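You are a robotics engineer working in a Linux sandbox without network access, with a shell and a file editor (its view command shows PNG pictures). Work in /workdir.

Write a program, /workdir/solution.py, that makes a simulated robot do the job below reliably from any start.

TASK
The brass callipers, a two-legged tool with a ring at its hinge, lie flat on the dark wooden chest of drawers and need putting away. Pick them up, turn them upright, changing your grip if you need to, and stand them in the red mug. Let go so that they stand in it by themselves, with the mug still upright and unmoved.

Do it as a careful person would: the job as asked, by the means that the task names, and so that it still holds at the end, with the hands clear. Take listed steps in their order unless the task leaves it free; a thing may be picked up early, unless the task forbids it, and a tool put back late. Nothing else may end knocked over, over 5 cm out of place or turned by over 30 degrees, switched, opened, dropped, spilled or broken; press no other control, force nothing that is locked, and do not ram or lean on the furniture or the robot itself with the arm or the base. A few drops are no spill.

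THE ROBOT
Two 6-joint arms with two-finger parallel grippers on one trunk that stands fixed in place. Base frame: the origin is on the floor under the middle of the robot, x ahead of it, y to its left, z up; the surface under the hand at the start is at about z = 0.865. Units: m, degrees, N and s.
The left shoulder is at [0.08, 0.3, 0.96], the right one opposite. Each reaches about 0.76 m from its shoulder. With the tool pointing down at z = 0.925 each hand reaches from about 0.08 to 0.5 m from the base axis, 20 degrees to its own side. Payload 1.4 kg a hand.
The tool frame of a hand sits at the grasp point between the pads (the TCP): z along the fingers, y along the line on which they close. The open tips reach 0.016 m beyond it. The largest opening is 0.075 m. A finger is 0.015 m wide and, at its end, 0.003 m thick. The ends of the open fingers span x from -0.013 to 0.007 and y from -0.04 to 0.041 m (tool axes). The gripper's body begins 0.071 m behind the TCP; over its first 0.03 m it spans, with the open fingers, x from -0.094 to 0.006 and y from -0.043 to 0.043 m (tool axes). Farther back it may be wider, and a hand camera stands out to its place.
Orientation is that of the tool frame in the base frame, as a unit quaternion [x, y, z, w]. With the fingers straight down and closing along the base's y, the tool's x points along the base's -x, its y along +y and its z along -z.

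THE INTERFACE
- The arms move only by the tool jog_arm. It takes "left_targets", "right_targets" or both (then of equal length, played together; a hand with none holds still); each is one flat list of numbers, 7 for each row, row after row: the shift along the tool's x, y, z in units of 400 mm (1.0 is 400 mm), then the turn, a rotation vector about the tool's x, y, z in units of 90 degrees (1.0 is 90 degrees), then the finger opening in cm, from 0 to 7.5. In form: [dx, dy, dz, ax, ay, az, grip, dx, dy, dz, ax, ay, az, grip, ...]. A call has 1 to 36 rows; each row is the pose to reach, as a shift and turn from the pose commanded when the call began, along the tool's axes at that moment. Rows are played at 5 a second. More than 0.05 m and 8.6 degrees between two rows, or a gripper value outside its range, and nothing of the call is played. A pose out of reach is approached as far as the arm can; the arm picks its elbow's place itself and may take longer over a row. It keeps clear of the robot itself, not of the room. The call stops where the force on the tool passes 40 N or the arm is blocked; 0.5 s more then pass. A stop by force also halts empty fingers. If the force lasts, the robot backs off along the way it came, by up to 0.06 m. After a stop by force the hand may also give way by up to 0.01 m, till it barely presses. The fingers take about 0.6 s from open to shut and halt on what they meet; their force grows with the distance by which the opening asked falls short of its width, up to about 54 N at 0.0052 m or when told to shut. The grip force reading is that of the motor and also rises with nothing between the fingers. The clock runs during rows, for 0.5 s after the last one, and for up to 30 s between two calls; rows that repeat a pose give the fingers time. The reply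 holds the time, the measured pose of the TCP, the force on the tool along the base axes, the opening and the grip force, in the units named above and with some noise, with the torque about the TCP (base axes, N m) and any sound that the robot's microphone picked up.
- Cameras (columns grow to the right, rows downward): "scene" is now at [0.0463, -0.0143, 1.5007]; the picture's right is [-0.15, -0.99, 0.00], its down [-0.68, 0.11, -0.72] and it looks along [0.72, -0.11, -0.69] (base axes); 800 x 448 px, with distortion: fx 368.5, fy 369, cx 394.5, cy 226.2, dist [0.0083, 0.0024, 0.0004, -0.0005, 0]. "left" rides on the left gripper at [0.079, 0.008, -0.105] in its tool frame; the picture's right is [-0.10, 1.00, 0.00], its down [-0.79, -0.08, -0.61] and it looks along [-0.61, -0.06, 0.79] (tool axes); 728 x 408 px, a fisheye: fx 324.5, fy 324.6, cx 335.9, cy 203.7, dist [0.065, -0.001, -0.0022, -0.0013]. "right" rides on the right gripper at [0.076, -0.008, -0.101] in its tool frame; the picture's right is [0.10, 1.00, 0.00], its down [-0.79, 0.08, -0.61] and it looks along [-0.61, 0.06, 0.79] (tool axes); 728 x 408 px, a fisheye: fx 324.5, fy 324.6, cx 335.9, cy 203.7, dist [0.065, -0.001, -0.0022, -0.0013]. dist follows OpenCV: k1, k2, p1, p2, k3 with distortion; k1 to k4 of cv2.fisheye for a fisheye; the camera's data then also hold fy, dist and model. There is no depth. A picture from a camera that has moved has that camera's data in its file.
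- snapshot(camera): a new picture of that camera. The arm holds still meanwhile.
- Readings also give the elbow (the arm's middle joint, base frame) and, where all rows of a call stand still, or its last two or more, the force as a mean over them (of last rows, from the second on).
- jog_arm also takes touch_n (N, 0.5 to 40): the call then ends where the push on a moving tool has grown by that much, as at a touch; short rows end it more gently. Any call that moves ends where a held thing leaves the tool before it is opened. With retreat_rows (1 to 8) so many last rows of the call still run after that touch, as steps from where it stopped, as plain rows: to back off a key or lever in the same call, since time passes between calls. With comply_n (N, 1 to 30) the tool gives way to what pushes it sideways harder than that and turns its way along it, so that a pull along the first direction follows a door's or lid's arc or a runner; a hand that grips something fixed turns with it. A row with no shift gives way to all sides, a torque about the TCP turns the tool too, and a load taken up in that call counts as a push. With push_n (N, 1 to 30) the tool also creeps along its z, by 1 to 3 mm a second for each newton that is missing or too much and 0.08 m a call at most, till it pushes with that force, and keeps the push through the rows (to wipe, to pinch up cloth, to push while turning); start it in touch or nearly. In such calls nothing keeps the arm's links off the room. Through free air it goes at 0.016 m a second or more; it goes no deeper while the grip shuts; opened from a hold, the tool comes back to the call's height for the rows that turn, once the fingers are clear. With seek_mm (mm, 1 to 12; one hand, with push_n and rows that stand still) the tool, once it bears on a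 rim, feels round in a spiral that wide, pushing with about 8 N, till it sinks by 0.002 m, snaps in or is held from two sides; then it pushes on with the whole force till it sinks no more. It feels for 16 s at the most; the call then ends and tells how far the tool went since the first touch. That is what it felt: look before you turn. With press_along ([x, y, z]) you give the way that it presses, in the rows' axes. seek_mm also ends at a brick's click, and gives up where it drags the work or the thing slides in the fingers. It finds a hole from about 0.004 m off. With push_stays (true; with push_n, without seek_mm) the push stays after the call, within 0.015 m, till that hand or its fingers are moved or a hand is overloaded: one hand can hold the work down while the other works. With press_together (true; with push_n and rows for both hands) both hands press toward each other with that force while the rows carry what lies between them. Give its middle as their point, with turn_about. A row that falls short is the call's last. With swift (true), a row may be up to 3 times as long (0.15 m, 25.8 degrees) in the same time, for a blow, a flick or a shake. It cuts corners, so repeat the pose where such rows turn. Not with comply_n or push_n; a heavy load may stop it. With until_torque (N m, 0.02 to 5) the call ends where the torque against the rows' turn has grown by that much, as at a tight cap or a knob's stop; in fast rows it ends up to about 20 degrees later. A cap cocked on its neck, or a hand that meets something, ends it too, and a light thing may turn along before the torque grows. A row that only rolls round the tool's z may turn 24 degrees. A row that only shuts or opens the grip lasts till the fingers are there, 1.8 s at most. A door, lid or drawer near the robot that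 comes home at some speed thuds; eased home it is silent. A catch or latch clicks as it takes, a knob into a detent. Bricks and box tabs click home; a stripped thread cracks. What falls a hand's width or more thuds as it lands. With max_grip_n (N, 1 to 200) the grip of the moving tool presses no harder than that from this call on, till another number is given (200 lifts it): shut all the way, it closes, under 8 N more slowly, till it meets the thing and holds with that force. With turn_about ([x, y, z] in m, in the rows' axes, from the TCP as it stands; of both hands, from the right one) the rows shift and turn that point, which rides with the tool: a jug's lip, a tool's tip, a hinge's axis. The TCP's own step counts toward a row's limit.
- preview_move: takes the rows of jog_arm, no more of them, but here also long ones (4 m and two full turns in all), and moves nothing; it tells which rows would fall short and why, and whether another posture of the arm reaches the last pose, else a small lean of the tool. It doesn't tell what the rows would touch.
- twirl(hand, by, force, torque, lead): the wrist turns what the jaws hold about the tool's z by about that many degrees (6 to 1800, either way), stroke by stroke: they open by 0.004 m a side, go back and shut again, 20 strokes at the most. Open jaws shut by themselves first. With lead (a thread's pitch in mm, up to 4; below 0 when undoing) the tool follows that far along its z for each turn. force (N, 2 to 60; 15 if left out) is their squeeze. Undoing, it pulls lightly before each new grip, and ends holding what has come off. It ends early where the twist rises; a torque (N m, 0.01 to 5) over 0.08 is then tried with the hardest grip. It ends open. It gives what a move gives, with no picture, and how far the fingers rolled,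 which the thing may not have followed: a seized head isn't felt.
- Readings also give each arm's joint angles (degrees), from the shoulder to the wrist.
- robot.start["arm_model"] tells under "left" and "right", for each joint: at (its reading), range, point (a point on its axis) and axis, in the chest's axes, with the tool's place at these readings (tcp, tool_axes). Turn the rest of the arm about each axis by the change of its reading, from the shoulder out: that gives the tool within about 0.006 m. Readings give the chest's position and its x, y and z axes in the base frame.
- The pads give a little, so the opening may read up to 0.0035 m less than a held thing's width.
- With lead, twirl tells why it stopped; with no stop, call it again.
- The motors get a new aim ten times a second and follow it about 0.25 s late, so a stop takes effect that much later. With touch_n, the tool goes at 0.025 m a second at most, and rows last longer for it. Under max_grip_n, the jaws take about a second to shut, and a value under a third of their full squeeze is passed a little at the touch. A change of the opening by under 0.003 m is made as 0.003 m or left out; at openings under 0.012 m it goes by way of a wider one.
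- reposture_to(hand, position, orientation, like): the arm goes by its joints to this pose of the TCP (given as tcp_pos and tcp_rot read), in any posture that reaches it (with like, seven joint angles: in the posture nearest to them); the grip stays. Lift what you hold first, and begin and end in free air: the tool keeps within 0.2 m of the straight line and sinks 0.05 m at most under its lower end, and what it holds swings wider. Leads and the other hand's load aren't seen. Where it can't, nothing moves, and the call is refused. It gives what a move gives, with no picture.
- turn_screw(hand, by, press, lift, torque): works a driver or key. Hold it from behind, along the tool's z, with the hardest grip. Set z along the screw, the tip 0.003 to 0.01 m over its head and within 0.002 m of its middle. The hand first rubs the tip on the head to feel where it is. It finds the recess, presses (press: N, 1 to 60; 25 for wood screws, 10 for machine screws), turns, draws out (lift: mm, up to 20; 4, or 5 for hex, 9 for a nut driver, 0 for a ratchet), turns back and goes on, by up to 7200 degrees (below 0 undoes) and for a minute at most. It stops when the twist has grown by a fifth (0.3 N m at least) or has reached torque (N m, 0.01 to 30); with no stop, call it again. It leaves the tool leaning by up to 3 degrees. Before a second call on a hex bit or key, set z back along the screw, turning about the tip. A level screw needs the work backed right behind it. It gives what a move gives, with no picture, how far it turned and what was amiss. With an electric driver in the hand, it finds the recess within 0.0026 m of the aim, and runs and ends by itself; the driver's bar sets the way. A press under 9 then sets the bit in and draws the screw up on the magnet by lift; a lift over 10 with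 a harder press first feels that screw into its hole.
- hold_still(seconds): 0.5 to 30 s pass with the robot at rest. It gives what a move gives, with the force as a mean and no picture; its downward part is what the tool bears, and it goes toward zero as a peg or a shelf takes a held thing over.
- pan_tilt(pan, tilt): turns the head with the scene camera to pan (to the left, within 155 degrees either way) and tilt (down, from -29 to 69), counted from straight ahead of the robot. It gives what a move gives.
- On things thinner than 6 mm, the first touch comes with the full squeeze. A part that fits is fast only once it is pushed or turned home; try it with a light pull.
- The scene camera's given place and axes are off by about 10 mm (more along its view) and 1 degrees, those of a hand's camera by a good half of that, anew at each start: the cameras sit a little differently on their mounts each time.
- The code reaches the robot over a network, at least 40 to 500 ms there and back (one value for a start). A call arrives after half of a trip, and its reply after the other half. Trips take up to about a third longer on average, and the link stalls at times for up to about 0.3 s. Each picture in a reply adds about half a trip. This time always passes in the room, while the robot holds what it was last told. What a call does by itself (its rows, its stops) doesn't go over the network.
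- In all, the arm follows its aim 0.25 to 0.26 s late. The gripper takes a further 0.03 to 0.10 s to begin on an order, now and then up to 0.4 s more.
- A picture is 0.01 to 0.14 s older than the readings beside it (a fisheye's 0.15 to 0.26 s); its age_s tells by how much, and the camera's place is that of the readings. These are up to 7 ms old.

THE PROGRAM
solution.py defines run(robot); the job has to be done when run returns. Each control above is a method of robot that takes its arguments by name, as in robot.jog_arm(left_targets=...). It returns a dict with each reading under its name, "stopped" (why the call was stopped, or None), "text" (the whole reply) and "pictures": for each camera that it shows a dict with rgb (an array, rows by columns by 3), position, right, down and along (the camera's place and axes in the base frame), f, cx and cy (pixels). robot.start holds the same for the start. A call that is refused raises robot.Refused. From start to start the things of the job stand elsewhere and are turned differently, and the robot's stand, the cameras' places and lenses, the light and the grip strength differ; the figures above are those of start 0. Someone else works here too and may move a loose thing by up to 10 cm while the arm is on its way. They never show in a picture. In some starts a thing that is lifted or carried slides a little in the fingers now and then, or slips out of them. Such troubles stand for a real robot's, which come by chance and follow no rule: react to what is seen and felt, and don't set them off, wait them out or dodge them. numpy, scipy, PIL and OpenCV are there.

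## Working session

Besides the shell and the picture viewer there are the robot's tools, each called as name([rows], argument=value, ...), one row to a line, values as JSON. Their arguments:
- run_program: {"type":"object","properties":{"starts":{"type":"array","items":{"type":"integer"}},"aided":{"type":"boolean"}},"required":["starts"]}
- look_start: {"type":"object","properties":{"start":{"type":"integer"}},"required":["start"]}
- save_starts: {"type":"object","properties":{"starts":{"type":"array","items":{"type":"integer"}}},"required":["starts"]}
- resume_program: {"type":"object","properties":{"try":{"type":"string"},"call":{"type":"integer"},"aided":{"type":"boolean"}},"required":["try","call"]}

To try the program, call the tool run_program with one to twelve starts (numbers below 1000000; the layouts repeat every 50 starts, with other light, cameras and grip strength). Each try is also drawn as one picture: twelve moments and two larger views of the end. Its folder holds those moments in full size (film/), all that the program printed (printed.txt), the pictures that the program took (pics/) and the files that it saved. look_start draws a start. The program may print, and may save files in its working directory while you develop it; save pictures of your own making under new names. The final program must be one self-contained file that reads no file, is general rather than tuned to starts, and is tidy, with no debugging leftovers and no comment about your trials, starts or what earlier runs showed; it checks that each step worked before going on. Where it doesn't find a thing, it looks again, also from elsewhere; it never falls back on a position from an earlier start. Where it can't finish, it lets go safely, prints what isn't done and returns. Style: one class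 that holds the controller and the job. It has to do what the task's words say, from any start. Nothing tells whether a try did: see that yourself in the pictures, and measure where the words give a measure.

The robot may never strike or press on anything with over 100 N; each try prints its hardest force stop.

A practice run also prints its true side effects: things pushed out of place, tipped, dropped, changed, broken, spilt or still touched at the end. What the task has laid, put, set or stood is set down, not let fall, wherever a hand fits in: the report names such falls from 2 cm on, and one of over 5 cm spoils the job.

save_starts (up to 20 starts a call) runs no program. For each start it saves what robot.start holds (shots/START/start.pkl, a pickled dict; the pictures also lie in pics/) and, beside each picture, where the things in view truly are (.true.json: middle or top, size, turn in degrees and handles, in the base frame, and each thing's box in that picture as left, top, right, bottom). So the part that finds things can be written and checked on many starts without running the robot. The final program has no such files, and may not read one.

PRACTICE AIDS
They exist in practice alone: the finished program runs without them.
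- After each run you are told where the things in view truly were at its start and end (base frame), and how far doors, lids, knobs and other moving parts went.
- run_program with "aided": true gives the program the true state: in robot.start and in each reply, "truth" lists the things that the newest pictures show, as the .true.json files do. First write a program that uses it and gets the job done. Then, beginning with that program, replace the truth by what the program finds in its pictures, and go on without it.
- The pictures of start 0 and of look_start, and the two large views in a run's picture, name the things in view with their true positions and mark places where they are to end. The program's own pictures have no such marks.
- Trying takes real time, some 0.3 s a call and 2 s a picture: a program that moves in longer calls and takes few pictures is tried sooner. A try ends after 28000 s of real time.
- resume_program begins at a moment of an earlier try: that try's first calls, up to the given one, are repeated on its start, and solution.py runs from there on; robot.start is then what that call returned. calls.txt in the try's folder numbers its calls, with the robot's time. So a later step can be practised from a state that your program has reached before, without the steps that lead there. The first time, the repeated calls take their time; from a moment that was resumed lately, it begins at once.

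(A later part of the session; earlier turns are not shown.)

```bash
cd /workdir; sed -n 1,420p dev/src/b_job.py
```

```text
# ----------------------------------------------------------------------------------------- job

PINCH = np.array([0.0, 0.0, 0.016])     # the middle between the fingertips, in the tool frame
Spot = namedtuple('Spot', 'place slant opening widths steepest')
HINGE = Spot(np.zeros(3), 0, 0.046, (0.016, 0.026), 22)
LEG_SPOTS = [Spot(np.array([x, side * y, 0]), -10 * side, 0.034, (0.003, 0.013), 42)
             for x, y in ((-0.075, 0.0175), (-0.09, 0.020)) for side in (1, -1)]
Grip = namedtuple('Grip', 'hand spot facing tilt')
LOOK_HEIGHT = 0.05
HOVER = 0.045                           # how far the tips pass above the mug's rim
ASIDES = (0, 8, -8, 16, -16, 25, 35, 45, -25)   # how far the hand may turn from its arm at the mug
HELD_UP = 0.012                         # a tool this far above its command is resting on something
BEST_TILT = 10                          # lays the ends of the fingers flat on the top
EMPTY = 0.003                           # fingers shut farther than this hold nothing
MAP_XS, MAP_YS = np.arange(0.2, 0.95, 0.003), np.arange(-0.75, 0.45, 0.003)


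class Setback(Exception):
    """A step did not work; the job goes on from a fresh look."""


def between(start, end, step, swing):
    """Evenly spaced poses after start up to end, at most step (m) and swing (degrees) apart."""
    shift, spin = end[0] - start[0], rotation_vector(end[1] @ start[1].T)
    count = int(max(1, np.ceil(np.linalg.norm(shift) / step), np.ceil(np.linalg.norm(spin) / swing)))
    return [(start[0] + shift * part, rotation(spin * part) @ start[1])
            for part in np.arange(1, count + 1) / count]


def along_path(start, path, step=0.02, swing=5):
    poses = []
    for first, second in zip([start, *path], path):
        poses += between(first, second, step, swing)
    return np.array([pos for pos, _ in poses]), np.array([rot for _, rot in poses])


def blend(sightings):
    """The vector that best fits these (vector, rows that weigh its error) pairs."""
    return np.linalg.lstsq(np.vstack([rows for _, rows in sightings]),
                           np.hstack([rows @ vector for vector, rows in sightings]), rcond=None)[0]


def grip_pose(hinge, yaw, grip, height=0.0):
    """Tool poses with the fingertips at a height over a spot of the lying callipers."""
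    rot = orient(yaw + grip.facing + grip.spot.slant, grip.tilt)
    return hinge + turn('z', yaw) @ grip.spot.place + (height - 0.005) * UP - rot @ PINCH, rot


class CallipersJob:
    """The controller and the job."""

    def __init__(self, robot):
        self.robot = robot
        self.readings = robot.start
        self.aim = {hand: self.pose(hand) for hand in SIDE}
        self.opening = {hand: 0.075 for hand in SIDE}
        self.wood = dict.fromkeys(('scene', *SIDE), (80.0, 45.0, 15.0))
        self.mount = {}                   # by hand: where its camera shows the tool, tool axes
        self.scene_shift = np.zeros(3)    # brings the scene camera's places to the arm's
        self.mug = None
        self.columns = None               # mug and handle as upright cylinders (x, y, radius, top)
        self.edge = None                  # x of the top's front edge
        self.shelf = None                 # x and y of the corner of what stands at its left end
        self.clutter = None
        self.pale = None
        self.map_origin = None
        self.failed_grips = []

    # ----------------------------------------------------------------------------------- motion

    def pose(self, hand):
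        return (np.array(self.readings[hand + '_tcp_pos']),
                Rotation.from_quat(self.readings[hand + '_tcp_rot']).as_matrix())

    def gap(self, hand):
        return self.readings[hand + '_finger_gap']

    def move(self, hand, path, step=0.035, swing=7, rest=0, exact=True, **options):
        """Go through the poses of path in straight lines.

        A stop on the way is a setback; if exact, so is a pose that is out of reach.
        """
        poses = list(zip(*along_path(self.aim[hand], path, step, swing)))
        poses += poses[-1:] * rest
        while poses:
            batch, poses = poses[:36], poses[36:]
            origin, axes = self.aim[hand]
            rows = [np.r_[(pos - origin) @ axes / 0.4, rotation_vector(axes.T @ rot) / 90,
                          self.opening[hand] * 100] for pos, rot in batch]
            self.readings = self.robot.jog_arm(**{hand + '_targets': np.ravel(rows).tolist()},
                                               **options)
            self.aim[hand] = batch[-1]
            if self.readings['stopped'] or 'out of reach' in self.readings['text']:
                self.aim[hand] = self.pose(hand)
                if self.readings['stopped'] or exact:
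                    raise Setback(self.readings['stopped'] or f'the {hand} arm fell short')

    def shift(self, hand, by, **options):
        pos, rot = self.aim[hand]
        self.move(hand, [(pos + by, rot)], **options)

    def lag(self, hand):
        """How far the soft joints leave the tool from its command."""
        return self.pose(hand)[0] - self.aim[hand][0]

    def settle(self, hand, within=0.002, rounds=3):
        """Bring the tool to the pose last commanded, by commanding beyond it."""
        goal = self.aim[hand]
        for _ in range(rounds):
            pos, rot = self.pose(hand)
            miss, askew = goal[0] - pos, goal[1] @ rot.T
            if np.linalg.norm(miss) > 0.05:
                raise Setback(f'the {hand} arm did not get to its aim')
            if np.linalg.norm(miss) < within and np.linalg.norm(rotation_vector(askew)) < 1.5:
                return
            self.move(hand, [(self.aim[hand][0] + 0.85 * miss, askew @ self.aim[hand][1])], rest=1)

    def steer(self, hand, place, within=None):
        """Go to a place from where the tool really is, then make up for its lag sideways."""
        self.shift(hand, place - self.pose(hand)[0], step=0.008)
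        for _ in range(3 if within else 0):
            pos, rot = self.pose(hand)
            aside = (place - pos) @ rot[:, 1]
            if abs(aside) < within:
                return
            self.shift(hand, aside * rot[:, 1], rest=1)

    def set_opening(self, hand, opening, **options):
        self.opening[hand] = opening
        self.move(hand, [self.aim[hand]], rest=2, **options)

    def rise(self, hand, height):
        """Go straight up, tilting the fingers outward only as far as the wrist needs."""
        pos, rot = self.aim[hand]
        outward = turn('z', heading(pos - SHOULDER[hand]))
        path = []
        for up in (height / 3, height):
            rots = outward @ turn('y', -np.linspace(0, min(200 * up, 20), 9)) @ outward.T @ rot
            margins = np.minimum(joint_margin(hand, pos + up * UP, rots), 7)
            path.append((pos + up * UP, rots[margins.argmax()]))
        self.move(hand, path, step=0.015, exact=False)

    def room(self, pos, rot, balls):
        """The least distance from a body's balls to the mug and the shelf, for each pose."""
        centres = carry(balls[:, :3], pos, rot)
        beside = np.linalg.norm(centres[..., None, :2] - self.columns[:, :2], axis=-1)
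        above = centres[..., None, 2] - self.columns[:, 3]
        mug = np.hypot(np.maximum(beside - self.columns[:, 2], 0), np.maximum(above, 0)).min(-1)
        shelf = np.linalg.norm(np.maximum(self.shelf - centres[..., :2], 0), axis=-1)
        return (np.minimum(mug, shelf) - balls[:, 3]).min(-1)

    def travel(self, hand, goal, load=None, exact=True):
        """Go to a pose by the first of a few routes that is within reach and clear of things."""
        start = self.aim[hand]
        balls = hand_balls(self.opening[hand])
        if load is not None:
            balls = np.vstack([balls, np.c_[carry(CALLIPERS_BALLS[:, :3], *load),
                                            CALLIPERS_BALLS[:, 3]]])

        def drawn_in(pose, up, back, straighten=0.0):
            out = (pose[0] - SHOULDER[hand]) * [1, 1, 0]
            easy = orient(heading(out), max(25, np.degrees(np.arccos(-pose[1][2, 2]))))
            rot = rotation(straighten * rotation_vector(easy @ pose[1].T)) @ pose[1]
            return pose[0] + up * UP - back * unit(out), rot

        detours = [(0.05, 0.02), (0.02, 0.07), (0.10, 0.05), (0.07, 0.12), (0.15, 0.10),
                   (0.06, 0.04, 0.5), (0.10, 0.05, 1), (0.15, 0.10, 1)]
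        firsts, lasts = ([[]] + [[drawn_in(pose, *detour)] for detour in detours] for pose in (start, goal))
        best, best_rating = None, -0.015 if exact else -np.inf
        for first, last in sorted(product(firsts, lasts), key=lambda pair: len(pair[0] + pair[1])):
            route = first + last + [goal]
            pos, rot = along_path(start, route)
            least = min(3, joint_margin(hand, *start), joint_margin(hand, *goal)) - 0.5
            rating = min(0, joint_margin(hand, pos, rot).min() - least) / 100
            if self.shelf is not None:
                ends = min(0.035, self.room(*start, balls), self.room(*goal, balls))
                rating += min(0, self.room(pos, rot, balls).min() - ends + 0.002)
            lowest = (carry(balls[:, :3], pos, rot)[..., 2] - balls[:, 3]).min(-1)
            rating += min(0, lowest.min() - min(lowest[0], lowest[-1], TOP + 0.04) + 0.003)
            if rating > best_rating:
                best, best_rating = route, rating
            if rating == 0:
                break
        if best is None:
            raise Setback(f'no clear way for the {hand} hand')
        self.move(hand, best, exact=exact)

    def park(self, hand, out=0.0):
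        """Take an empty hand up and then back beside the trunk, out of the head's view."""
        pos = self.pose(hand)[0]
        home = np.array([0.25, (0.36 + out) * SIDE[hand], 0.99]), orient(0, 15)
        if np.linalg.norm(pos - home[0]) < 0.025:
            return
        if pos[2] < TOP + LOOK_HEIGHT:
            self.rise(hand, TOP + LOOK_HEIGHT + 0.02 - pos[2])
        self.travel(hand, home, exact=False)
        if np.linalg.norm(self.lag(hand)) > 0.012:
            self.aim[hand] = self.pose(hand)

    # ---------------------------------------------------------------------------------- looking

    def look(self, camera):
        """A new picture, with the camera's place put right as far as it is known, and its maps."""
        view = view_of(self.robot.snapshot(camera=camera)['pictures'][camera])
        wood = wood_colour(view)
        if wood is not None:
            self.wood[camera] = wood
        maps = colour_maps(view, self.wood[camera])
        if camera == 'scene':
            view['pos'] += self.scene_shift
        elif camera in self.mount:
            view['pos'] -= self.pose(camera)[1] @ self.mount[camera]
        return view, maps

    def find_mug(self, view, maps, near=None):
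        """The middle of the mug's mouth and its axes as this picture shows them, or None."""
        if near is None:
            window, spread = ((0.28, 0.85), (-0.6, 0.4)), [0.015, 0.015, 0.001, 0.5, 0.5, 0.01]
        else:
            window, spread = near[:2, None] + [-0.07, 0.07], [0.02, 0.02, 0.015, 4, 4, 0.01]
        score, place = search_mug(view, maps, *window)
        if score < 0.4:
            return None
        layers = [(maps['red'], MUG_WALL), (maps['white'], MUG_RIM)]
        place, axes, shares = fit_outline(view, layers, place, np.eye(3), spread,
                                          (5, 3, 2) if near is None else (10, 7, 5, 3, 2))
        self.log('mug', round(score, 2), place, rotation_vector(axes), shares)  # DEV
        return (place + MUG_HEIGHT * axes[:, 2], axes) if min(shares) > 0.3 else None

    def note_mug(self, view, maps):
        """Bring the mug's place up to date from a scene picture; tells whether it was seen."""
        found = self.find_mug(view, maps)
        if found is None:
            return False
        place = found[0] - MUG_HEIGHT * UP
        if self.mug is None or np.linalg.norm(place - self.mug) > 0.008:
            ways = turn('z', handle_headings(view, maps['red'], place))[:, :2, 0]
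            self.columns = np.array([[*place[:2], MUG_RADIUS, TOP + MUG_HEIGHT]] + [
                [*(place[:2] + way * out), 0.013, TOP + 0.087] for way in ways for out in (0.05, 0.065)])
        self.mug = place
        return True

    def mug_has_moved(self, view, maps):
        before = self.mug
        return self.note_mug(view, maps) and np.linalg.norm(self.mug - before) > 0.008

    def find_lying(self, view, maps, least=0.5):
        """The hinge's place and the heading of the lying callipers in a scene picture, or None."""
        score, hinge, yaw = search_callipers(view, maps['brass'], (self.edge - 0.01, self.edge + 0.5),
                                             (-0.68, 0.36), np.arange(-180, 180, 3))
        if score < 0.15:
            return None
        hinge, axes, (share,) = fit_outline(view, [(maps['brass'], CALLIPERS)], hinge, turn('z', yaw),
                                            [0.01, 0.01, 0.001, 0.5, 0.5, 5], (3, 2, 2))
        self.log('lying', round(score, 2), hinge, heading(axes[:, 0]), share)  # DEV
        return (np.r_[hinge[:2], LYING_HEIGHT], heading(axes[:, 0])) if share > least else None

    def stands_in_mug(self, view, maps):
        """Whether a scene picture shows the callipers' hinge end sticking out of the mug."""
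        ways = [(way, lean, spin, back) for way in range(0, 360, 8) for lean in range(0, 36, 3)
                for spin in (-30, 0, 30, 90) for back in (-0.01, 0, 0.01, 0.02)]
        way, lean, spin, back = np.array(ways).T
        rot = turn('z', way) @ turn('y', lean - 90) @ turn('x', spin)
        pos = self.mug + (MUG_HEIGHT - MUG_DEPTH) * UP - back[:, None] * turn('z', way)[..., 0] - rot @ TIPS
        scores = match_callipers(view, maps['brass'], pos, rot, shown=0.04)
        self.log('standing', scores.max(), ways[scores.argmax()])  # DEV
        return scores.max() > 0.4

    def map_top(self, view, maps, hinge, yaw):
        """Map how far each place on the top is from other things, and where it is pale."""
        grid = plane_grid(MAP_XS, MAP_YS, TOP)
        pixels = project(view, grid)
        self.map_origin = grid[0, 0]
        own = carry(CALLIPERS_BALLS[:, :3], hinge, turn('z', yaw))
        apart = np.linalg.norm(grid[..., None, :] - own, axis=-1) - CALLIPERS_BALLS[:, 3]
        other = (apart.min(-1) > 0.018) & (grid[..., 0] > self.edge + 0.02)
        taken = (cv2.GaussianBlur(sample(maps['clutter'], pixels, 1), (0, 0), 0.8) > 0.5) & other
        self.clutter = ndimage.distance_transform_edt(~taken) * 0.003
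        self.pale = ((sample(maps['white'], pixels) > 0.3) & other).astype(float)
        self.keep('map', (taken, self.pale, self.edge, hinge, yaw, self.columns))  # DEV

    def on_map(self, layer, points):
        return sample(layer, (points - self.map_origin)[..., 1::-1] / 0.003)

    def shift_scene(self, offset):
        """Move all that the head has seen, and will see, to where a hand finds it."""
        self.scene_shift = self.scene_shift + offset
        self.map_origin = self.map_origin + offset
        self.mug = self.mug + offset
        self.columns[:, :2] += offset[:2]
        self.shelf = self.shelf + offset[:2]
        self.edge += offset[0]

    def survey(self):
        """Look over the top with both hands aside: the lying callipers, or None if they stand."""
        for pan, tilt, out in ((0, 55, 0), (20, 48, 0.08), (-25, 60, 0.08), (0, 42, 0.14)):
            for hand in SIDE:
                self.park(hand, out)
            if abs(np.subtract(self.readings['head pan, tilt'], (pan, tilt))).max() > 1.5:
                self.readings = self.robot.pan_tilt(pan=pan, tilt=tilt)
            view, maps = self.look('scene')
            if not self.note_mug(view, maps):
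                continue
            self.edge = front_edge(view)
            self.shelf = shelf_corner(view, maps['white'], self.edge)
            self.log('edge', self.edge, 'shelf', self.shelf)  # DEV
            standing = self.stands_in_mug(view, maps)
            lying = self.find_lying(view, maps, 0.75 if standing else 0.5)
            if lying is not None:
                self.map_top(view, maps, *lying)
                return lying
            if standing:
                return None
        raise Setback('the mug or the callipers are not to be seen')

    def inspect(self, hand, hinge, yaw, leeway):
        """The pose of the lying callipers as the hand's own camera shows it."""
        view, maps = self.look(hand)
        if hand not in self.mount:
            pos, rot = self.pose(hand)
            offset = finger_offset(view, maps['finger'], pos, rot, self.gap(hand))
            if offset is None:
                raise Setback('the hand camera does not show the fingers clearly')
            self.mount[hand] = offset @ rot
            view['pos'] -= offset
            self.log('mount', self.mount[hand])  # DEV
        score, place, turned = search_callipers(
            view, maps['brass'], *(hinge[:2, None] + [-leeway, leeway]), yaw + np.arange(-16, 17, 2))
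        if score > 0.2:
            place, axes, (share,) = fit_outline(
                view, [(maps['brass'], CALLIPERS)], place, turn('z', turned),
                [0.02, 0.02, 0.012, 3, 3, 5], (12, 10, 7, 5, 3, 2))
            self.log('inspect', round(score, 2), place, rotation_vector(axes @ turn('z', -yaw)), share)  # DEV
            if share > 0.55:
                return place, axes
        raise Setback('the callipers are not where they were seen')

    def follow(self, hand, hinge, axes, shown):
        """Their pose from close by, where only so much of the legs is sure to show."""
        view, maps = self.look(hand)
        shifts = plane_grid(np.arange(-0.016, 0.0161, 0.002), np.arange(-0.016, 0.0161, 0.002), 0)
        places = hinge + shifts.reshape(-1, 3)
        scores = match_callipers(view, maps['brass'], places, axes, shown)
        place, found, (share,) = fit_outline(view, [(maps['brass'], CALLIPERS)], places[scores.argmax()],
                                             axes, [0.01, 0.01, 0.002, 1, 1, 3], (12, 9, 6, 4, 2))
        self.log('follow', round(scores.max(), 2), place, place - hinge, rotation_vector(found @ axes.T), share)  # DEV
        if share < 0.22:
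            raise Setback('the callipers are not where they were seen')
        return place, found

    # --------------------------------------------------------------------------------- planning

    def grip_fits(self, hinge, yaw, grip, room):
        """Whether the hand can come down on callipers in these poses with this grip."""
        pos, rot = grip_pose(hinge, yaw, grip)
        return ((joint_margin(grip.hand, pos, rot) > 4)
                & (joint_margin(grip.hand, pos + 0.02 * UP, rot) > 2)
                & (self.room(pos, rot, hand_balls(grip.spot.opening)) > room))

    def hinge_tilt(self, hand, hinge, yaw, most, room=0.015):
        """The best tilt up to most at which the hand can take the hinge; infinite if there is none."""
        tilts = np.full(np.shape(yaw), np.inf)
        for tilt in sorted(range(2, most + 1, 2), key=lambda tilt: -abs(tilt - BEST_TILT + 0.5)):
            fits = self.grip_fits(hinge, yaw, Grip(hand, HINGE, 0, tilt), room)
            tilts = np.where(fits, tilt, tilts)
        pose = grip_pose(hinge, yaw, Grip(hand, HINGE, 0, 0))
        tips = carry(hand_balls(HINGE.opening)[:2, :3], *pose)
        return np.where(self.on_map(self.clutter, tips).min(-1) > 0.008, tilts, np.inf)

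    def standing_pose(self, hand, load, spares=(0.02, 0.012, 0.004)):
        """The tool pose that holds the callipers' tips in the mug's mouth, or None.

        They lean a little away from the hand, so that they have only a short way to the rim,
        and so far that the fingers never point above level.  Some reach is left to spare.
        """
        least_lean = np.degrees(np.arctan2(load[1][2, 0], -load[1][0, 0]))
        outward = heading(self.mug - SHOULDER[hand])
        ways = outward - SIDE[hand] * np.array(ASIDES)
        for spare, least_room, lean, way in product(spares, (0.025, 0.015, 0.006), (11, 7), ways):
            axes = turn('z', way) @ turn('y', max(lean, least_lean) - 90)
            rot = axes @ load[1].T
            pos = self.entry(axes) - rot @ (load[0] + load[1] @ TIPS)
            ends = pos + np.outer([-MUG_DEPTH, HOVER, HOVER], UP)
            ends[2] += spare * turn('z', outward)[:, 0]
            if (joint_margin(hand, ends, rot).min() > 2
                    and self.room(ends[0], rot, hand_balls(0.05)[4:]) > least_room):
                return pos, rot
        return None

    def carriers(self):
        """For each hand that can reach the mug, the most tilt with which it may take the hinge."""
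        most = {}
        for spare in (0.02, 0.008):
            for hand, tilt in product(SIDE, (16, 12, 8)):
                rot = orient(0, tilt)
                load = PINCH + 0.005 * rot[2], rot.T
                if hand not in most and self.standing_pose(hand, load, [spare]):
                    most[hand] = tilt
            if most:
                return most
        raise Setback('the mug is out of reach')

    def entry(self, axes):
        """Where the tips are to enter the mouth so that the legs end just short of the rim."""
        ahead = unit(np.cross(axes[:, 1], UP))
        slope = axes[:, 0] @ ahead / axes[2, 0]
        return self.mug + MUG_HEIGHT * UP + np.clip(0.021 - MUG_DEPTH * slope, -0.013, 0.005) * ahead

    def slide_goals(self, carriers, hinge, yaw):
        """Free places and headings for the callipers, each with its cost.

        First those where a carrier can take the hinge, then those that lead toward them.
        """
        steps = np.arange(-0.24, 0.241, 0.015)
        dx, dy, spin = (a.ravel() for a in np.meshgrid(steps, steps, np.arange(-100, 101, 10)))
        goals, yaws = hinge + np.c_[dx, dy, 0 * dx], yaw + spin
        points = carry(CALLIPERS_BALLS[:, :3], goals, turn('z', yaws))
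        free = (self.on_map(self.clutter, points) - CALLIPERS_BALLS[:, 3]).min(-1)
```

```bash
cd /workdir; sed -n 421,900p dev/src/b_job.py; cat dev/src/c_dev.py
```

```text
        inside = points[..., 0].min(-1) - self.edge
        balance = np.minimum(goals[:, 0], (goals + turn('z', yaws) @ BALANCE)[:, 0]) - self.edge
        good = (free > 0.006) & (inside > -0.025) & (balance > 0.045)
        goals, yaws = goals[good], yaws[good]
        costs = (np.maximum(0, 0.02 - free[good]) / 0.015 + np.maximum(0, 0.01 - inside[good]) / 0.03
                 + np.linalg.norm(goals - hinge, axis=1) / 0.2 + abs(yaws - yaw) / 90)
        taking, nearing = np.full((2, len(goals)), np.inf)
        for hand, most in carriers.items():
            out = (goals - SHOULDER[hand]) * [1, 1, 0]
            reach, askew = np.linalg.norm(out, axis=1), abs(wrap(yaws - heading(out)))
            near = reach < 0.55
            tilts = np.full((2, len(goals)), np.inf)
            tilts[:, near] = [self.hinge_tilt(hand, goals[near] + slack * unit(out[near]), yaws[near], most)
                              for slack in (0, 0.018)]
            taking = np.minimum(taking, np.maximum(0, tilts.max(0) - 10) / 5 + (askew / 70) ** 2)
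            nearing = np.minimum(nearing, np.maximum(0, reach - 0.46) / 0.02 + askew / 15)
        for total in (costs + taking, costs + nearing):
            order = np.argsort(total)[:min(500, np.isfinite(total).sum())]
            yield goals[order], yaws[order], total[order]

    def plan_slide(self, carriers, hinge, yaw, like=None):
        """A grip and a way over the top toward where a carrier can take the hinge."""
        grips = [grip for grip in self.sliding_grips(hinge, yaw)
                 if like is None or (grip.hand, grip.facing) == (like.hand, like.facing)]
        for goals, yaws, costs in self.slide_goals(carriers, hinge, yaw):
            plans = []
            for grip, pull in product(grips, (0.0, 0.03, 0.06)) if len(goals) else []:
                hinges, headings = self.slide_ways(hinge, yaw, goals, yaws, grip, pull)
                total = costs + self.slide_costs(hinges, headings, grip) + self.misgivings(grip)
                best = total.argmin()
                plans.append((total[best], grip, hinges[best], headings[best]))
            plan = min(plans, key=lambda plan: plan[0], default=(np.inf,))
            if np.isfinite(plan[0]):
                self.log('plan', plan[0], (plan[1].hand, plan[1].spot.place, plan[1].facing, plan[1].tilt), plan[2][[0, 3, -1], :2], plan[3][[0, -1]], 'edge', self.edge)  # DEV
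                return plan[1:]
        raise Setback('no way to bring the callipers within reach')

    def sliding_grips(self, hinge, yaw):
        """The grips with which the callipers can be slid from where they lie."""
        for hand in SIDE:
            for facing in (0, 180):
                for spot in (*LEG_SPOTS, HINGE):
                    grips = [Grip(hand, spot, facing, tilt) for tilt in range(6, spot.steepest + 1, 4)]
                    yield from [grip for grip in grips if self.grip_fits(hinge, yaw, grip, 0.006)][:3:2]

    def misgivings(self, grip):
        """A cost for each time that a grip like this one has failed."""
        return sum(0.7 + 0.7 * (grip.spot is other.spot) for other in self.failed_grips
                   if (other.hand, other.facing) == (grip.hand, grip.facing))

    @staticmethod
    def slide_ways(hinge, yaw, goals, yaws, grip, pull):
        """Poses of the callipers on ways that begin with a straight pull toward the hand."""
        back = -pull * turn('z', yaw + grip.facing)[:, 0]
        part = np.r_[np.zeros(3), np.linspace(0, 1, 13)]
        pulled = np.r_[0, 1 / 3, 2 / 3, np.ones(13)][:, None]
        hinges = hinge + pulled * back + part[:, None] * (goals - hinge - back)[:, None]
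        return hinges, yaw + part * (yaws - yaw)[:, None]

    def slide_costs(self, hinges, yaws, grip):
        """What speaks against each way of sliding; infinite for one that cannot be gone."""
        pos, rot = grip_pose(hinges, yaws, grip)
        balls = hand_balls(grip.spot.opening)
        axes = turn('z', yaws)
        fingertips = carry(balls[:2, :3], pos, rot)
        points = np.concatenate([carry(CALLIPERS_BALLS[:, :3], hinges, axes), fingertips], -2)
        free = self.on_map(self.clutter, points) - np.r_[CALLIPERS_BALLS[:, 3], balls[:2, 3]]
        room = np.minimum(self.room(pos, rot, balls), self.room(hinges, axes, CALLIPERS_BALLS))
        crowding = np.maximum(0, np.minimum(free[:, :1], 0.016) - free).max((1, 2))
        nearness = np.maximum(0, np.minimum(room[:, :1], 0.03) - room).max(1)
        overhang = np.maximum(0, self.edge + 0.015 - fingertips[..., 0]).max((1, 2))
        balance = (hinges + axes @ BALANCE)[..., 0] - self.edge
        margin = joint_margin(grip.hand, pos, rot).min(1)
        possible = ((margin > 3) & (room.min(1) > 0.005)
                    & (crowding < 0.018) & (overhang < 0.03)
                    & (balance.min(1) >= np.minimum(balance[:, 0], 0.04)))
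        cost = (crowding / 0.008 + nearness / 0.012 + overhang / 0.015 + grip.tilt / 30
                + np.maximum(0, 0.025 - room[:, 0]) / 0.01 + 0.3 * (grip.hand == 'left')
                + np.maximum(0, 7 - margin) / 5 + self.on_map(self.pale, points).mean((1, 2)))
        return np.where(possible, cost, np.inf)

    # --------------------------------------------------------------------------------- handling

    def station(self, grip, middle, way):
        """A pose from which the hand's camera shows what lies at a place, best facing this way."""
        outward = heading(middle - SHOULDER[grip.hand])
        balls = hand_balls(grip.spot.opening)
        stations = []
        for part, up, back, more in product((0, 0.3, 0.6, 1), (0, 0.03, 0.06), (0.06, 0.08, 0.04),
                                            (0, 6, 12, -8)):
            facing = way + part * wrap(outward - way)
            rot = orient(facing, grip.tilt + more)
            pos = middle - back * turn('z', facing)[:, 0] + (LOOK_HEIGHT + up) * UP - rot @ PINCH
            if joint_margin(grip.hand, pos, rot) > 4:
                stations.append((min(0.03, self.room(pos, rot, balls)) - 0.01 * part, (pos, rot)))
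        if not stations:
            raise Setback('no place from which the hand can look at the callipers')
        return max(stations, key=lambda station: station[0])[1]

    def approach(self, grip, hinge, yaw):
        """Bring the open hand to where its camera shows all of the callipers, and look.

        Gives their place and axes, and how far that is from where the head saw them.
        """
        hand, middle = grip.hand, hinge + turn('z', yaw) @ BALANCE
        self.opening[hand] = grip.spot.opening
        station = self.station(grip, middle, yaw + grip.facing)
        expected = hinge
        for _ in range(2):
            self.travel(hand, station)
            self.settle(hand, 0.006, 1)
            if self.mug_has_moved(*self.look('scene')):
                raise Setback('the mug has been moved')
            place, axes = self.inspect(hand, hinge, yaw, 0.06)
            offset = (place + axes @ BALANCE - middle) * [1, 1, 0]
            self.log('agree', offset, wrap(heading(axes[:, 0]) - yaw))  # DEV
            if abs(wrap(heading(axes[:, 0]) - yaw)) > 10:
                break
            if np.linalg.norm((place - expected)[:2]) < 0.016:
                self.shift_scene(offset)
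                return place, axes, offset
            self.park(hand)
            again = self.find_lying(*self.look('scene'))
            if again is None or np.linalg.norm(again[0] - hinge) > 0.005:
                break
            expected = place
        raise Setback('the callipers have been moved')

    def touch_down(self, hand, first, highest=np.inf):
        """Go down by first, then in short steps till the tool rests lightly on something.

        Above the height highest, only a clear push counts as resting.
        """
        self.shift(hand, -first * UP, step=0.008)
        for _ in range(12):
            height = self.pose(hand)[0][2]
            self.shift(hand, -0.004 * UP, rest=1)
            lag = self.lag(hand)[2]
            if height - self.pose(hand)[0][2] < 0.0012 and (height < highest or lag > HELD_UP):
                self.shift(hand, max(0.004, lag - 0.005) * UP)
                return
        raise Setback('nothing was met on the way down')

    def come_down(self, grip, place, axes):
        """Set the open fingers on the top astride the spot; gives the callipers' pose there."""
        hand, shown = grip.hand, 0.05 if grip.spot is HINGE else LEG_LENGTH
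        local_pos, local_rot = grip_pose(np.zeros(3), 0, grip, 0.017)
        for _ in range(3):
            level = turn('z', heading(axes[:, 0]))
            askew = rotation(np.clip(rotation_vector(axes @ level.T), -3, 3)) @ level
            if joint_margin(hand, place + askew @ local_pos, askew @ local_rot) > 2:
                level = askew
            above = place + axes @ grip.spot.place + level @ (local_pos - grip.spot.place)
            self.travel(hand, (above, level @ local_rot))
            self.settle(hand)
            place, axes = self.follow(hand, place, axes, shown)
            above = place + axes @ grip.spot.place + level @ (local_pos - grip.spot.place)
            self.shift(hand, (above - self.pose(hand)[0]) * [1, 1, 0])
            self.touch_down(hand, 0.022)
            if grip.spot is not HINGE:
                return place, axes
            pos, rot = self.pose(hand)
            place[2] = (pos + rot @ PINCH)[2] + 0.005
            place, axes = self.follow(hand, place, axes, shown)
            miss = (place - 0.005 * axes[:, 2] - pos) @ rot - PINCH
            self.log('miss', miss)  # DEV
            if abs(miss[0]) < 0.004 and abs(miss[1]) < 0.006:
                return place, axes
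            self.rise(hand, 0.02)
        raise Setback('the fingers did not come to the hinge')

    def close_on(self, grip, force):
        self.set_opening(grip.hand, 0, max_grip_n=force)
        if not grip.spot.widths[0] < self.gap(grip.hand) < grip.spot.widths[1]:
            raise Setback('the fingers did not close on the callipers')

    def let_go(self, hand, opening):
        """Open on the top without pressing on it, and rise clear of the callipers."""
        self.shift(hand, 0.7 * self.lag(hand))
        self.set_opening(hand, opening)
        self.rise(hand, 0.03)

    def slide(self, carriers, hinge, yaw):
        """Draw the callipers over the top to where their hinge can be taken from above."""
        grip, hinges, yaws = self.plan_slide(carriers, hinge, yaw)
        self.failed_grips.append(grip)
        place, axes, offset = self.approach(grip, hinge, yaw)
        hinges = hinges + offset
        if np.linalg.norm(offset) > 0.007:
            grip, hinges, yaws = self.plan_slide(carriers, hinge + offset, yaw, grip)
            self.opening[grip.hand] = grip.spot.opening
        self.come_down(grip, place, axes)
        try:
            self.close_on(grip, 30)
            pos, rot = grip_pose(hinges, yaws, grip)
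            start, tool = self.aim[grip.hand]
            fade = np.linspace(1, 0, len(pos))[:, None]
            pos += (start - pos[0]) * np.c_[fade, fade, np.ones_like(fade)]
            self.move(grip.hand, list(zip(pos, rot @ rot[0].T @ tool))[1:], step=0.015, swing=5)
            self.steer(grip.hand, np.r_[pos[-1, :2], self.pose(grip.hand)[0][2]])
            self.check_hold(grip.hand)
        finally:
            self.let_go(grip.hand, grip.spot.opening - 0.006)
        self.failed_grips.clear()

    def carry_over(self, hand, hinge, yaw, tilt):
        """Take the callipers by the hinge and stand them in the mug, or else lay them back."""
        grip = Grip(hand, HINGE, 0, tilt)
        place, axes, _ = self.approach(grip, hinge, yaw)
        tilt = self.hinge_tilt(hand, place, heading(axes[:, 0]), self.carriers().get(hand, 0), 0.005)
        if not np.isfinite(tilt):
            raise Setback('the hinge is out of reach')
        place, axes = self.come_down(grip._replace(tilt=tilt), place, axes)
        taken = pos, rot = self.pose(hand)
        load = (place - pos) @ rot * [1, 0, 1], rot.T @ axes
        try:
            self.close_on(grip, 200)
            self.rise(hand, 0.05)
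            self.stand(hand, load)
        except Setback as setback:
            self.log('TROUBLE', setback)  # DEV
            self.lay_back(hand, taken, load)
            raise

    def lay_back(self, hand, taken, load):
        """End a carry that went wrong: what is still held goes back to where it was taken."""
        if self.opening[hand] > 0:
            return
        if self.gap(hand) > EMPTY and self.pose(hand)[0][2] > taken[0][2] + 0.01:
            self.draw_out(hand, load)
            self.travel(hand, (taken[0] + 0.03 * UP, taken[1]), load, exact=False)
            self.touch_down(hand, 0.02, taken[0][2] + 0.004)
        self.let_go(hand, HINGE.opening)

    def draw_out(self, hand, load):
        """Lift the held callipers clear of the mug if they are in it or close above it."""
        pos, rot = self.pose(hand)
        tips = pos + rot @ (load[0] + load[1] @ TIPS) - self.mug - MUG_HEIGHT * UP
        if np.linalg.norm(tips[:2]) < 0.06 and tips[2] < HOVER - 0.015:
            self.shift(hand, (HOVER - tips[2]) * UP, step=0.01, exact=False)

    def check_hold(self, hand):
        if self.gap(hand) < EMPTY:
            raise Setback('the callipers slipped out of the fingers')

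    def feel_load(self, hand, load):
        """The callipers' pose in the fingers: the same load, unless the hand's camera shows a slip."""
        self.check_hold(hand)
        view, maps = self.look(hand)
        pos, rot = self.pose(hand)
        hinge, axes = pos + rot @ load[0], rot @ load[1]
        place, found, share = find_gripped(view, maps['brass'], hinge, axes)
        self.log('gripped', (place - hinge) @ rot, rotation_vector(rot.T @ found @ load[1].T), share)  # DEV
        self.keep('fit', (hand, view['pos'], view['rot'], place, found, None))  # DEV
        slip = np.linalg.norm(place - hinge) / 0.007, np.linalg.norm(rotation_vector(found @ axes.T)) / 8
        return ((place - pos) @ rot, rot.T @ found) if share > 0.22 and max(slip) > 1 else load

    def watch_posts(self, hand):
        """Poses, two if there is room, from which the free hand sees the mug from different sides."""
        rim = self.mug + MUG_HEIGHT * UP
        balls = hand_balls(0.075)
        carrier = self.aim[OTHER[hand]]
        others = carry(balls[:, :3], *carrier)
        posts = {}
        for aside, tilt, distance in product(range(45, 111, 5), (38, 26, 50), (0.32, 0.36, 0.41, 0.28)):
            way = heading(carrier[1][:, 2]) - SIDE[hand] * aside
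            rot = orient(way, tilt)
            pos = rim - distance * orient(way, tilt + 22)[:, 2] - rot @ HAND_EYE
            centres = carry(balls[:, :3], pos, rot)
            apart = np.linalg.norm(centres[:, None] - others, axis=-1) - balls[:, 3] - balls[:, 3:]
            if (aside not in posts and abs(way) < 85 and joint_margin(hand, pos, rot) > 8
                    and self.room(pos, rot, balls) > 0.04 and apart.min() > 0.05):
                posts[aside] = pos, rot
        if not posts:
            return []
        first = min(posts)
        second = min(posts, key=lambda aside: abs(aside - first - 45))
        self.log('posts', first, second, list(posts))  # DEV
        return [posts[second], posts[first]] if second > first + 15 else [posts[first]]

    def sight_tips(self, camera, tips, axes):
        """Where a camera shows the tips against the mug, with rows that weigh that; or None."""
        view, maps = self.look(camera)
        if camera == 'scene':
            if not self.note_mug(view, maps):
                return None
        else:
            mug = self.find_mug(view, maps, self.mug)
            if mug is None:
                return None
            view['pos'] = self.mug + MUG_HEIGHT * UP + (view['pos'] - mug[0]) @ mug[1]
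            view['rot'] = mug[1].T @ view['rot']
        place, found, share = find_held(view, maps['brass'], tips, axes)
        self.log('held', camera, place - tips, rotation_vector(found @ axes.T), share)  # DEV
        self.keep('fit', (camera, view['pos'], view['rot'], place - found @ TIPS, found, self.mug))  # DEV
        if share < 0.4:
            return None
        across = unit(np.cross(place - view['pos'], found[:, 0]))
        return place, across[None] / (0.004 if camera == 'scene' else 0.001)

    def turn_upright(self, hand, load):
        """Raise the hinge till the legs hang down, still over the free place where they lay."""
        pos, rot = self.aim[hand]
        axes = turn('z', heading(rot @ load[1][:, 0])) @ turn('y', BEST_TILT - 90)
        pose = np.r_[pos[:2], TOP + 0.19], axes @ load[1].T
        if joint_margin(hand, *pose) > 4 and self.room(pose[0], axes, CALLIPERS_BALLS) > 0.03:
            self.travel(hand, pose, load)

    def hover(self, hand, load):
        """Hold the callipers upright over the mug; gives the other hand's places to watch from."""
        pose = self.standing_pose(hand, load)
        if pose is None:
            raise Setback('the mug is out of reach')
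        self.park(OTHER[hand])
        self.travel(hand, (pose[0] + HOVER * UP, pose[1]), load)
        self.opening[OTHER[hand]] = 0.075
        return self.watch_posts(OTHER[hand])

    def line_up(self, hand, load):
        """Bring the tips close over the mug's mouth; gives the tool's place with them in it."""
        posts, mug = self.hover(hand, load), self.mug
        error = np.zeros(3)
        for _ in range(8):
            felt = self.feel_load(hand, load)
            pos, rot = self.pose(hand)
            axes = rot @ load[1]
            tips = pos + rot @ load[0] + axes @ TIPS
            sightings = [self.sight_tips('scene', tips + error, axes)]
            if felt is not load or np.linalg.norm(self.mug - mug) > 0.015:
                self.draw_out(hand, load)
                load, posts, mug = felt, self.hover(hand, felt), self.mug
                continue
            for post in posts:
                self.travel(OTHER[hand], post)
                sightings.append(self.sight_tips(OTHER[hand], tips + error, axes))
            posts.reverse()
            sightings = [sighting for sighting in sightings if sighting]
            if len(sightings) < 2:
                posts, mug = self.hover(hand, load), self.mug
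                continue
            error = blend([(tips, np.diag([70, 70, 300])), *sightings]) - tips
            miss = tips + error - self.entry(axes)
            self.log('aim', miss @ turn('z', heading(axes[:, 1]) - 90), 'error', error, 'lean', axes[:, 0])  # DEV
            self.keep('aim', (tips + error - self.mug, axes))  # DEV
            if np.linalg.norm(miss[:2]) < 0.005 and miss[2] < 0.032:
                return pos - miss, load
            self.steer(hand, pos - miss + np.clip(miss[2] - 0.002, 0.018, 0.026) * UP, 0.0012)
        raise Setback('the tips could not be brought over the mug')

    def lower_in(self, hand, mouth):
        """Lower the tips through the mouth to the mug's floor; tells whether they got there."""
        floor = mouth[2] - MUG_DEPTH
        for _ in range(12):
            height = self.pose(hand)[0][2]
            if height < floor + 0.02:
                self.touch_down(hand, 0.004, floor + 0.012)
                return self.pose(hand)[0][2] < floor + 0.016
            stride = 0.012 if height > mouth[2] - 0.012 else min(0.028, height - floor - 0.016)
            self.steer(hand, np.r_[mouth[:2], height - stride], 0.002)
            self.check_hold(hand)
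            if self.lag(hand)[2] > HELD_UP:
                break
        return False

    def stand(self, hand, load):
        """Turn the callipers upright, lower them to the mug's floor and leave them there."""
        load = self.feel_load(hand, load)
        self.turn_upright(hand, load)
        for _ in range(3):
            mouth, load = self.line_up(hand, self.feel_load(hand, load))
            if self.lower_in(hand, mouth):
                self.log('floor', self.pose(hand)[0][2] - mouth[2] + MUG_DEPTH)  # DEV
                self.look(OTHER[hand])  # DEV
                self.set_opening(hand, 0.05, max_grip_n=200)
                back = unit(self.aim[hand][1][:, 2] * [1, 1, 0])
                self.shift(hand, 0.015 * UP - 0.08 * back, step=0.015)
                return
            self.log('TROUBLE not in')  # DEV
            self.draw_out(hand, load)
        raise Setback('the callipers did not go into the mug')

    def attempt(self):
        """Look, then do the next thing that is needed; tells whether the job is done."""
        lying = self.survey()
        if lying is None:
            return True
        hinge, yaw = lying
        carriers = self.carriers()
        tilt, hand = min((float(self.hinge_tilt(hand, hinge, yaw, most)), hand)
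                         for hand, most in carriers.items())
        if np.isfinite(tilt):
            self.carry_over(hand, hinge, yaw, tilt)
        else:
            self.slide(carriers, hinge, yaw)
        return False

    def run(self):
        for _ in range(9):
            try:
                if self.attempt():
                    print('The callipers stand in the mug.')
                    return
            except Setback as setback:
                print('Setback:', setback)
                self.log('SETBACK', setback)  # DEV
        print('Not done: the callipers do not stand in the mug.')


def run(robot):
    CallipersJob(robot).run()


# ======== development harness
import pickle, traceback, time
_LOG = open('log.txt', 'w'); _KEEP = []
def _fmt(x):
    if isinstance(x, np.ndarray):
        return str(np.round(x * 1000, 1).tolist()) + 'mm' if abs(x).max() < 0.1 else str(np.round(x, 4 if abs(x).max() < 1.6 else 1).tolist())
    if isinstance(x, (float, np.floating)): return '%.3f' % x
    if isinstance(x, (list, tuple)): return '(' + ', '.join(_fmt(y) for y in x) + ')'
    return str(x)
def _log(*a): _LOG.write(' '.join(_fmt(x) for x in a) + '\n'); _LOG.flush()
CallipersJob.log = staticmethod(_log)
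CallipersJob.keep = staticmethod(lambda tag, data: _KEEP.append((tag, data)))
class _Proxy:
    def __init__(s, robot): s.r = robot; s.start = robot.start; s.n = 0; s.last = robot.start; s.Refused = robot.Refused; s.job = None
    def __getattr__(s, name):
        def call(**kw):
            r = getattr(s.r, name)(**kw); s.n += 1
            if name == 'snapshot':
                _KEEP.append(('snap', dict(n=s.n, camera=kw['camera'], picture=r['pictures'][kw['camera']], truth=r.get('truth'), state={k: v for k, v in s.last.items() if k not in ('pictures', 'text', 'truth')})))
                t = {x['name']: x for x in r.get('truth') or []}; c = t.get('brass map callipers'); m = t.get('red mug')
                _log('#%d snap' % s.n, kw['camera'], c and '%s y%d t%d' % (c['centre'], c['yaw'], c['tilt']), m and str(m['top'][:2]))
            else:
                s.last = r
                if name != 'jog_arm': _log('#%d' % s.n, name, kw)
            return r
        return call
_move = CallipersJob.move
def _logged_move(self, hand, path, *a, **kw):
    try: _move(self, hand, path, *a, **kw)
    finally:
        r = self.readings; p, R = self.pose(hand); g, G = path[-1]
        extra = [l for l in r['text'].split('\n') if not l.startswith(('time', 'left_', 'right_', 'chest', 'head', 'truth')) and 'joints allow' not in l]
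        _log('#%d' % self.robot.n, 't%.0f' % r['time'], hand[0], 'at %d %d %.1f' % tuple(p * 1000), 'lag %.0f %.0f %.0f' % tuple((p - g) * 1000), 'r%.1f' % np.linalg.norm(rotation_vector(R @ G.T)), 'g%.1f' % (1000 * self.gap(hand)), str(extra)[:200] if extra else '')
CallipersJob.move = _logged_move
def run(robot):
    t0 = time.process_time()
    try: CallipersJob(_Proxy(robot)).run()
    except Exception: _log(traceback.format_exc()); print(traceback.format_exc()[-600:])
    finally:
        _log('cpu', time.process_time() - t0); pickle.dump(_KEEP, open('keep.pkl', 'wb'))
```

```bash
cd /workdir; cat dev/show.sh; ls runs | tail -8; cut -c1-170 runs/014_start7/log.txt | head -120
```

```text
#!/bin/bash
# usage: show.sh NNN  [grep pattern]
for d in /workdir/runs/$1*; do echo "== $d"; grep -E "${2:-SETBACK|^plan|^agree|^miss|^tips|^aim|^floor|^standing|^lying|^edge|^cpu|Error}" $d/log.txt | cut -c1-${3:-170}; done
012_start8
013_start28
013_start3
013_start4
014_start11
014_start3
014_start4
014_start7
#1 t2 l at 304 300 930.9 lag -2 0 -4 r0.8 g74.9 
#2 t3 l at 252 362 991.9 lag 3 2 2 r0.6 g74.9 
#3 t5 r at 393 -301 929.2 lag -2 -0 -6 r0.9 g74.9 
#4 t6 r at 253 -361 990.8 lag 4 -1 1 r0.7 g74.9 
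#5 pan_tilt {'pan': 0, 'tilt': 55}
#6 snap scene [0.573, -0.02, 0.872] y-90 t88 [0.53, 0.099]
mug 0.980 [0.5611, 0.1191, 0.8651] [24.8, -36.5, 0.0]mm (0.653, 1.000)
edge 0.378 shelf [0.508, 0.322]
standing 0.100 (280, 30, -30, -0.010)
lying 0.560 [0.6491, -0.0056, 0.87] 0.317 0.989
plan 3.007 (right, [-90.0, -20.0, 0.0]mm, 0, 26) [[0.6491, -0.0056], [0.6491, -0.0056], [0.4991, -0.0806]] [0.3, 30.3] edge 0.378
#7 t22 r at 563 -7 932.9 lag -1 -1 0 r0.4 g34.3 
#8 snap scene [0.573, -0.02, 0.872] y-90 t88 [0.53, 0.099]
mug 0.980 [0.5612, 0.1192, 0.8651] [32.6, -55.4, -0.0]mm (0.661, 1.000)
#9 snap right [0.573, -0.02, 0.872] y-90 t88 [0.53, 0.099]
mount [-1.6, 2.1, 3.1]mm
inspect 0.470 [0.6316, -0.0301, 0.8523] [-0.8, 2.5, 0.7] 0.609
agree [-17.5, -24.9, -0.0]mm 0.653
#10 t27 r at 251 -361 989.3 lag 1 -1 -1 r0.4 g34.3 
#11 snap scene [0.573, -0.02, 0.872] y-90 t88 [0.53, 0.099]
lying 0.550 [0.6496, -0.0056, 0.87] 0.291 0.986
#12 t31 r at 563 -8 934.4 lag -1 -3 2 r0.8 g34.3 
#13 snap scene [0.573, -0.02, 0.872] y-90 t88 [0.53, 0.099]
mug 0.980 [0.561, 0.1192, 0.8651] [28.6, -49.7, -0.0]mm (0.664, 1.000)
#14 snap right [0.573, -0.02, 0.872] y-90 t88 [0.53, 0.099]
inspect 0.310 [0.6027, -0.0314, 0.8599] [-0.5, 3.1, 0.8] 0.431
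SETBACK the callipers are not where they were seen
#15 t35 r at 251 -360 991.0 lag 2 -0 1 r0.7 g34.3 
#16 snap scene [0.573, -0.02, 0.872] y-90 t88 [0.53, 0.099]
mug 0.970 [0.561, 0.1191, 0.8651] [47.0, -36.9, -0.0]mm (0.651, 1.000)
edge 0.378 shelf [0.508, 0.324]
standing 0.091 (272, 27, -30, -0.010)
lying 0.550 [0.649, -0.0056, 0.87] 0.245 0.983
plan 3.848 (right, [-75.0, -17.5, 0.0]mm, 0, 30) [[0.649, -0.0056], [0.649, -0.0056], [0.499, -0.0806]] [0.2, 30.2] edge 0.378
#17 t49 r at 562 -8 929.1 lag -2 -2 -4 r1.0 g34.3 
#18 snap scene [0.573, -0.02, 0.872] y-90 t88 [0.53, 0.099]
mug 0.980 [0.5611, 0.1191, 0.8651] [23.1, -36.9, -0.0]mm (0.659, 1.000)
#19 snap right [0.573, -0.02, 0.872] y-90 t88 [0.53, 0.099]
SETBACK the callipers are not where they were seen
#20 t54 r at 251 -360 990.0 lag 2 -0 0 r0.4 g34.3 
#21 snap scene [0.573, -0.02, 0.872] y-90 t88 [0.53, 0.099]
mug 0.970 [0.5609, 0.1192, 0.8651] [43.9, -35.3, -0.0]mm (0.659, 1.000)
edge 0.378 shelf [0.508, 0.324]
standing 0.081 (280, 30, -30, -0.010)
lying 0.550 [0.6494, -0.0055, 0.87] 0.361 0.983
plan 3.944 (left, [-75.0, -17.5, 0.0]mm, 0, 42) [[0.6494, -0.0055], [0.6494, -0.0055], [0.4844, -0.0805]] [0.3606, 0.3606] edge 0.378
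#22 t68 l at 543 -5 969.6 lag -0 0 8 r0.8 g34.3 
#23 t69 l at 543 -6 963.2 lag -0 0 8 r0.9 g34.3 
#24 snap scene [0.573, -0.02, 0.872] y-90 t88 [0.53, 0.099]
mug 0.950 [0.5575, 0.1182, 0.865] [13.3, 86.7, 0.0]mm (0.617, 0.484)
#25 snap left [0.573, -0.02, 0.872] y-90 t88 [0.53, 0.099]
mount [-1.2, 5.2, 3.1]mm
inspect 0.520 [0.6315, -0.0258, 0.8649] [0.597, -0.05, -0.8743] 0.627
agree [-18.0, -19.8, -0.0]mm -0.875
#26 t74 l at 252 360 992.1 lag 3 0 2 r0.8 g34.3 
#27 snap scene [0.573, -0.02, 0.872] y-90 t88 [0.53, 0.099]
lying 0.560 [0.6491, -0.0054, 0.87] 0.359 0.984
#28 t78 l at 544 -6 969.6 lag 0 -0 8 r0.8 g34.3 
#29 t79 l at 543 -6 958.6 lag 0 -0 3 r0.7 g34.3 
#30 snap scene [0.573, -0.02, 0.872] y-90 t88 [0.53, 0.099]
mug 0.940 [0.5573, 0.1183, 0.865] [0.008, 0.1029, 0.0] (0.596, 0.484)
#31 snap left [0.573, -0.02, 0.872] y-90 t88 [0.53, 0.099]
inspect 0.580 [0.6309, -0.025, 0.8656] [0.158, 0.101, -0.8088] 0.673
agree [-18.5, -19.1, -0.0]mm -0.809
plan 3.487 (left, [-90.0, -20.0, 0.0]mm, 0, 42) [[0.6309, -0.0245], [0.6309, -0.0245], [0.4959, -0.0995]] [0.3606, 0.3606] edge 0.359
#32 t86 l at 527 -46 892.1 lag -3 0 3 r0.3 g34.3 
#33 t87 l at 529 -46 890.3 lag -3 0 3 r0.6 g34.3 
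#34 snap left [0.573, -0.02, 0.872] y-90 t88 [0.53, 0.099]
follow 0.660 [0.6143, -0.0183, 0.8713] [-16.6, 6.7, 5.8]mm [-0.7929, -0.9219, 1.3986] 0.755
#35 t88 l at 522 -43 884.6 lag 5 -2 -3 r0.5 g34.3 
#36 t89 l at 522 -42 883.3 lag 5 -1 18 r1.9 g34.3 
#37 t90 l at 522 -42 882.8 lag 5 -0 21 r2.5 g33.9 
#38 t91 l at 517 -40 884.7 lag -0 1 7 r1.0 g34.3 
#39 t93 l at 518 -42 883.7 lag 1 -1 6 r1.0 g7.8 
#40 t97 l at 398 -119 884.3 lag 3 2 6 r1.0 g7.8 
#41 t98 l at 396 -121 884.3 lag 4 2 6 r0.9 g7.8 
#42 t99 l at 395 -121 884.7 lag 0 1 2 r0.3 g7.8 
#43 t101 l at 395 -116 885.5 lag 0 6 3 r0.9 g27.7 
#44 t102 l at 396 -122 917.9 lag 1 1 6 r0.7 g27.7 
#45 t106 l at 249 360 989.2 lag -1 1 -1 r0.5 g27.7 
#46 snap scene [0.453, -0.098, 0.87] y-91 t90 [0.53, 0.099]
mug 0.980 [0.5426, 0.1, 0.8651] [44.9, -39.8, -0.0]mm (0.651, 1.000)
edge 0.360 shelf [0.49, 0.304]
standing 0.079 (88, 27, 0, -0.010)
lying 0.560 [0.5, -0.1071, 0.87] -0.444 1.000
plan 0.611 (right, [-75.0, 17.5, 0.0]mm, 0, 6) [[0.5, -0.1071], [0.5, -0.1071], [0.5, -0.1071]] [-0.4, -10.4] edge 0.360
#47 t134 r at 402 -109 937.7 lag -1 -3 2 r0.3 g34.3 
#48 snap scene [0.453, -0.098, 0.87] y-91 t90 [0.53, 0.099]
mug 0.980 [0.5426, 0.1001, 0.8651] [27.3, -50.3, -0.0]mm (0.651, 1.000)
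#49 snap right [0.453, -0.098, 0.87] y-91 t90 [0.53, 0.099]
inspect 0.730 [0.4882, -0.1043, 0.8629] [0.1, 4.4, 1.8] 0.988
agree [-11.7, 1.8, -0.0]mm 1.766
plan 1.119 (right, [-75.0, -17.5, 0.0]mm, 0, 6) [[0.4883, -0.1053], [0.4883, -0.1053], [0.4883, -0.0903]] [-0.4437, -0.4437] edge 0.348
#50 t151 r at 413 -123 902.1 lag 0 1 6 r0.8 g34.3 
#51 t152 r at 413 -123 896.2 lag -0 1 4 r0.7 g34.3 
#52 snap right [0.453, -0.098, 0.87] y-91 t90 [0.53, 0.099]
follow 0.950 [0.4912, -0.102, 0.8617] [3.0, 2.2, -1.2]mm [-0.0462, -0.186, 0.3398] 0.835
#53 t154 r at 415 -122 893.7 lag -2 0 2 r0.4 g34.3 
#54 t155 r at 418 -121 881.7 lag 1 2 12 r1.0 g34.3 
#55 t156 r at 418 -121 881.6 lag 1 2 16 r1.0 g33.9 
#56 t157 r at 418 -121 882.0 lag 1 2 5 r1.0 g33.9 
#57 t159 r at 418 -121 882.0 lag 1 2 5 r0.9 g7.8 
#58 t163 r at 414 -111 882.0 lag 3 -4 5 r1.0 g7.8 
#59 t164 r at 412 -107 882.3 lag 4 -4 6 r1.0 g7.8 
#60 t165 r at 411 -109 883.2 lag 1 -3 3 r0.6 g7.8 
#61 t166 r at 411 -108 883.3 lag 0 -2 3 r0.5 g27.7 
#62 t167 r at 410 -108 905.9 lag -1 -2 -5 r0.7 g27.7 
#63 t169 r at 410 -108 932.7 lag -1 -2 -7 r1.2 g27.7 
#64 t171 r at 253 -361 991.3 lag 4 -2 1 r0.6 g27.7 
#65 snap scene [0.446, -0.087, 0.87] y-91 t90 [0.53, 0.099]
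mug 0.970 [0.5309, 0.1018, 0.8651] [35.1, -39.7, -0.0]mm (0.651, 1.000)
edge 0.348 shelf [0.478, 0.306]
standing 0.086 (280, 30, -30, -0.010)
lying 0.570 [0.4811, -0.0937, 0.87] -0.898 0.987
#66 t175 r at 381 -94 938.2 lag -2 -2 2 r0.4 g45.6 
#67 snap scene [0.446, -0.087, 0.87] y-91 t90 [0.53, 0.099]
mug 0.970 [0.5308, 0.1019, 0.8651] [22.9, -36.6, 0.0]mm (0.657, 1.000)
#68 snap right [0.446, -0.087, 0.87] y-91 t90 [0.53, 0.099]
inspect 0.720 [0.4821, -0.0937, 0.8626] [-0.6, 3.7, 1.7] 0.966
agree [1.1, -1.1, -0.0]mm 1.686
```

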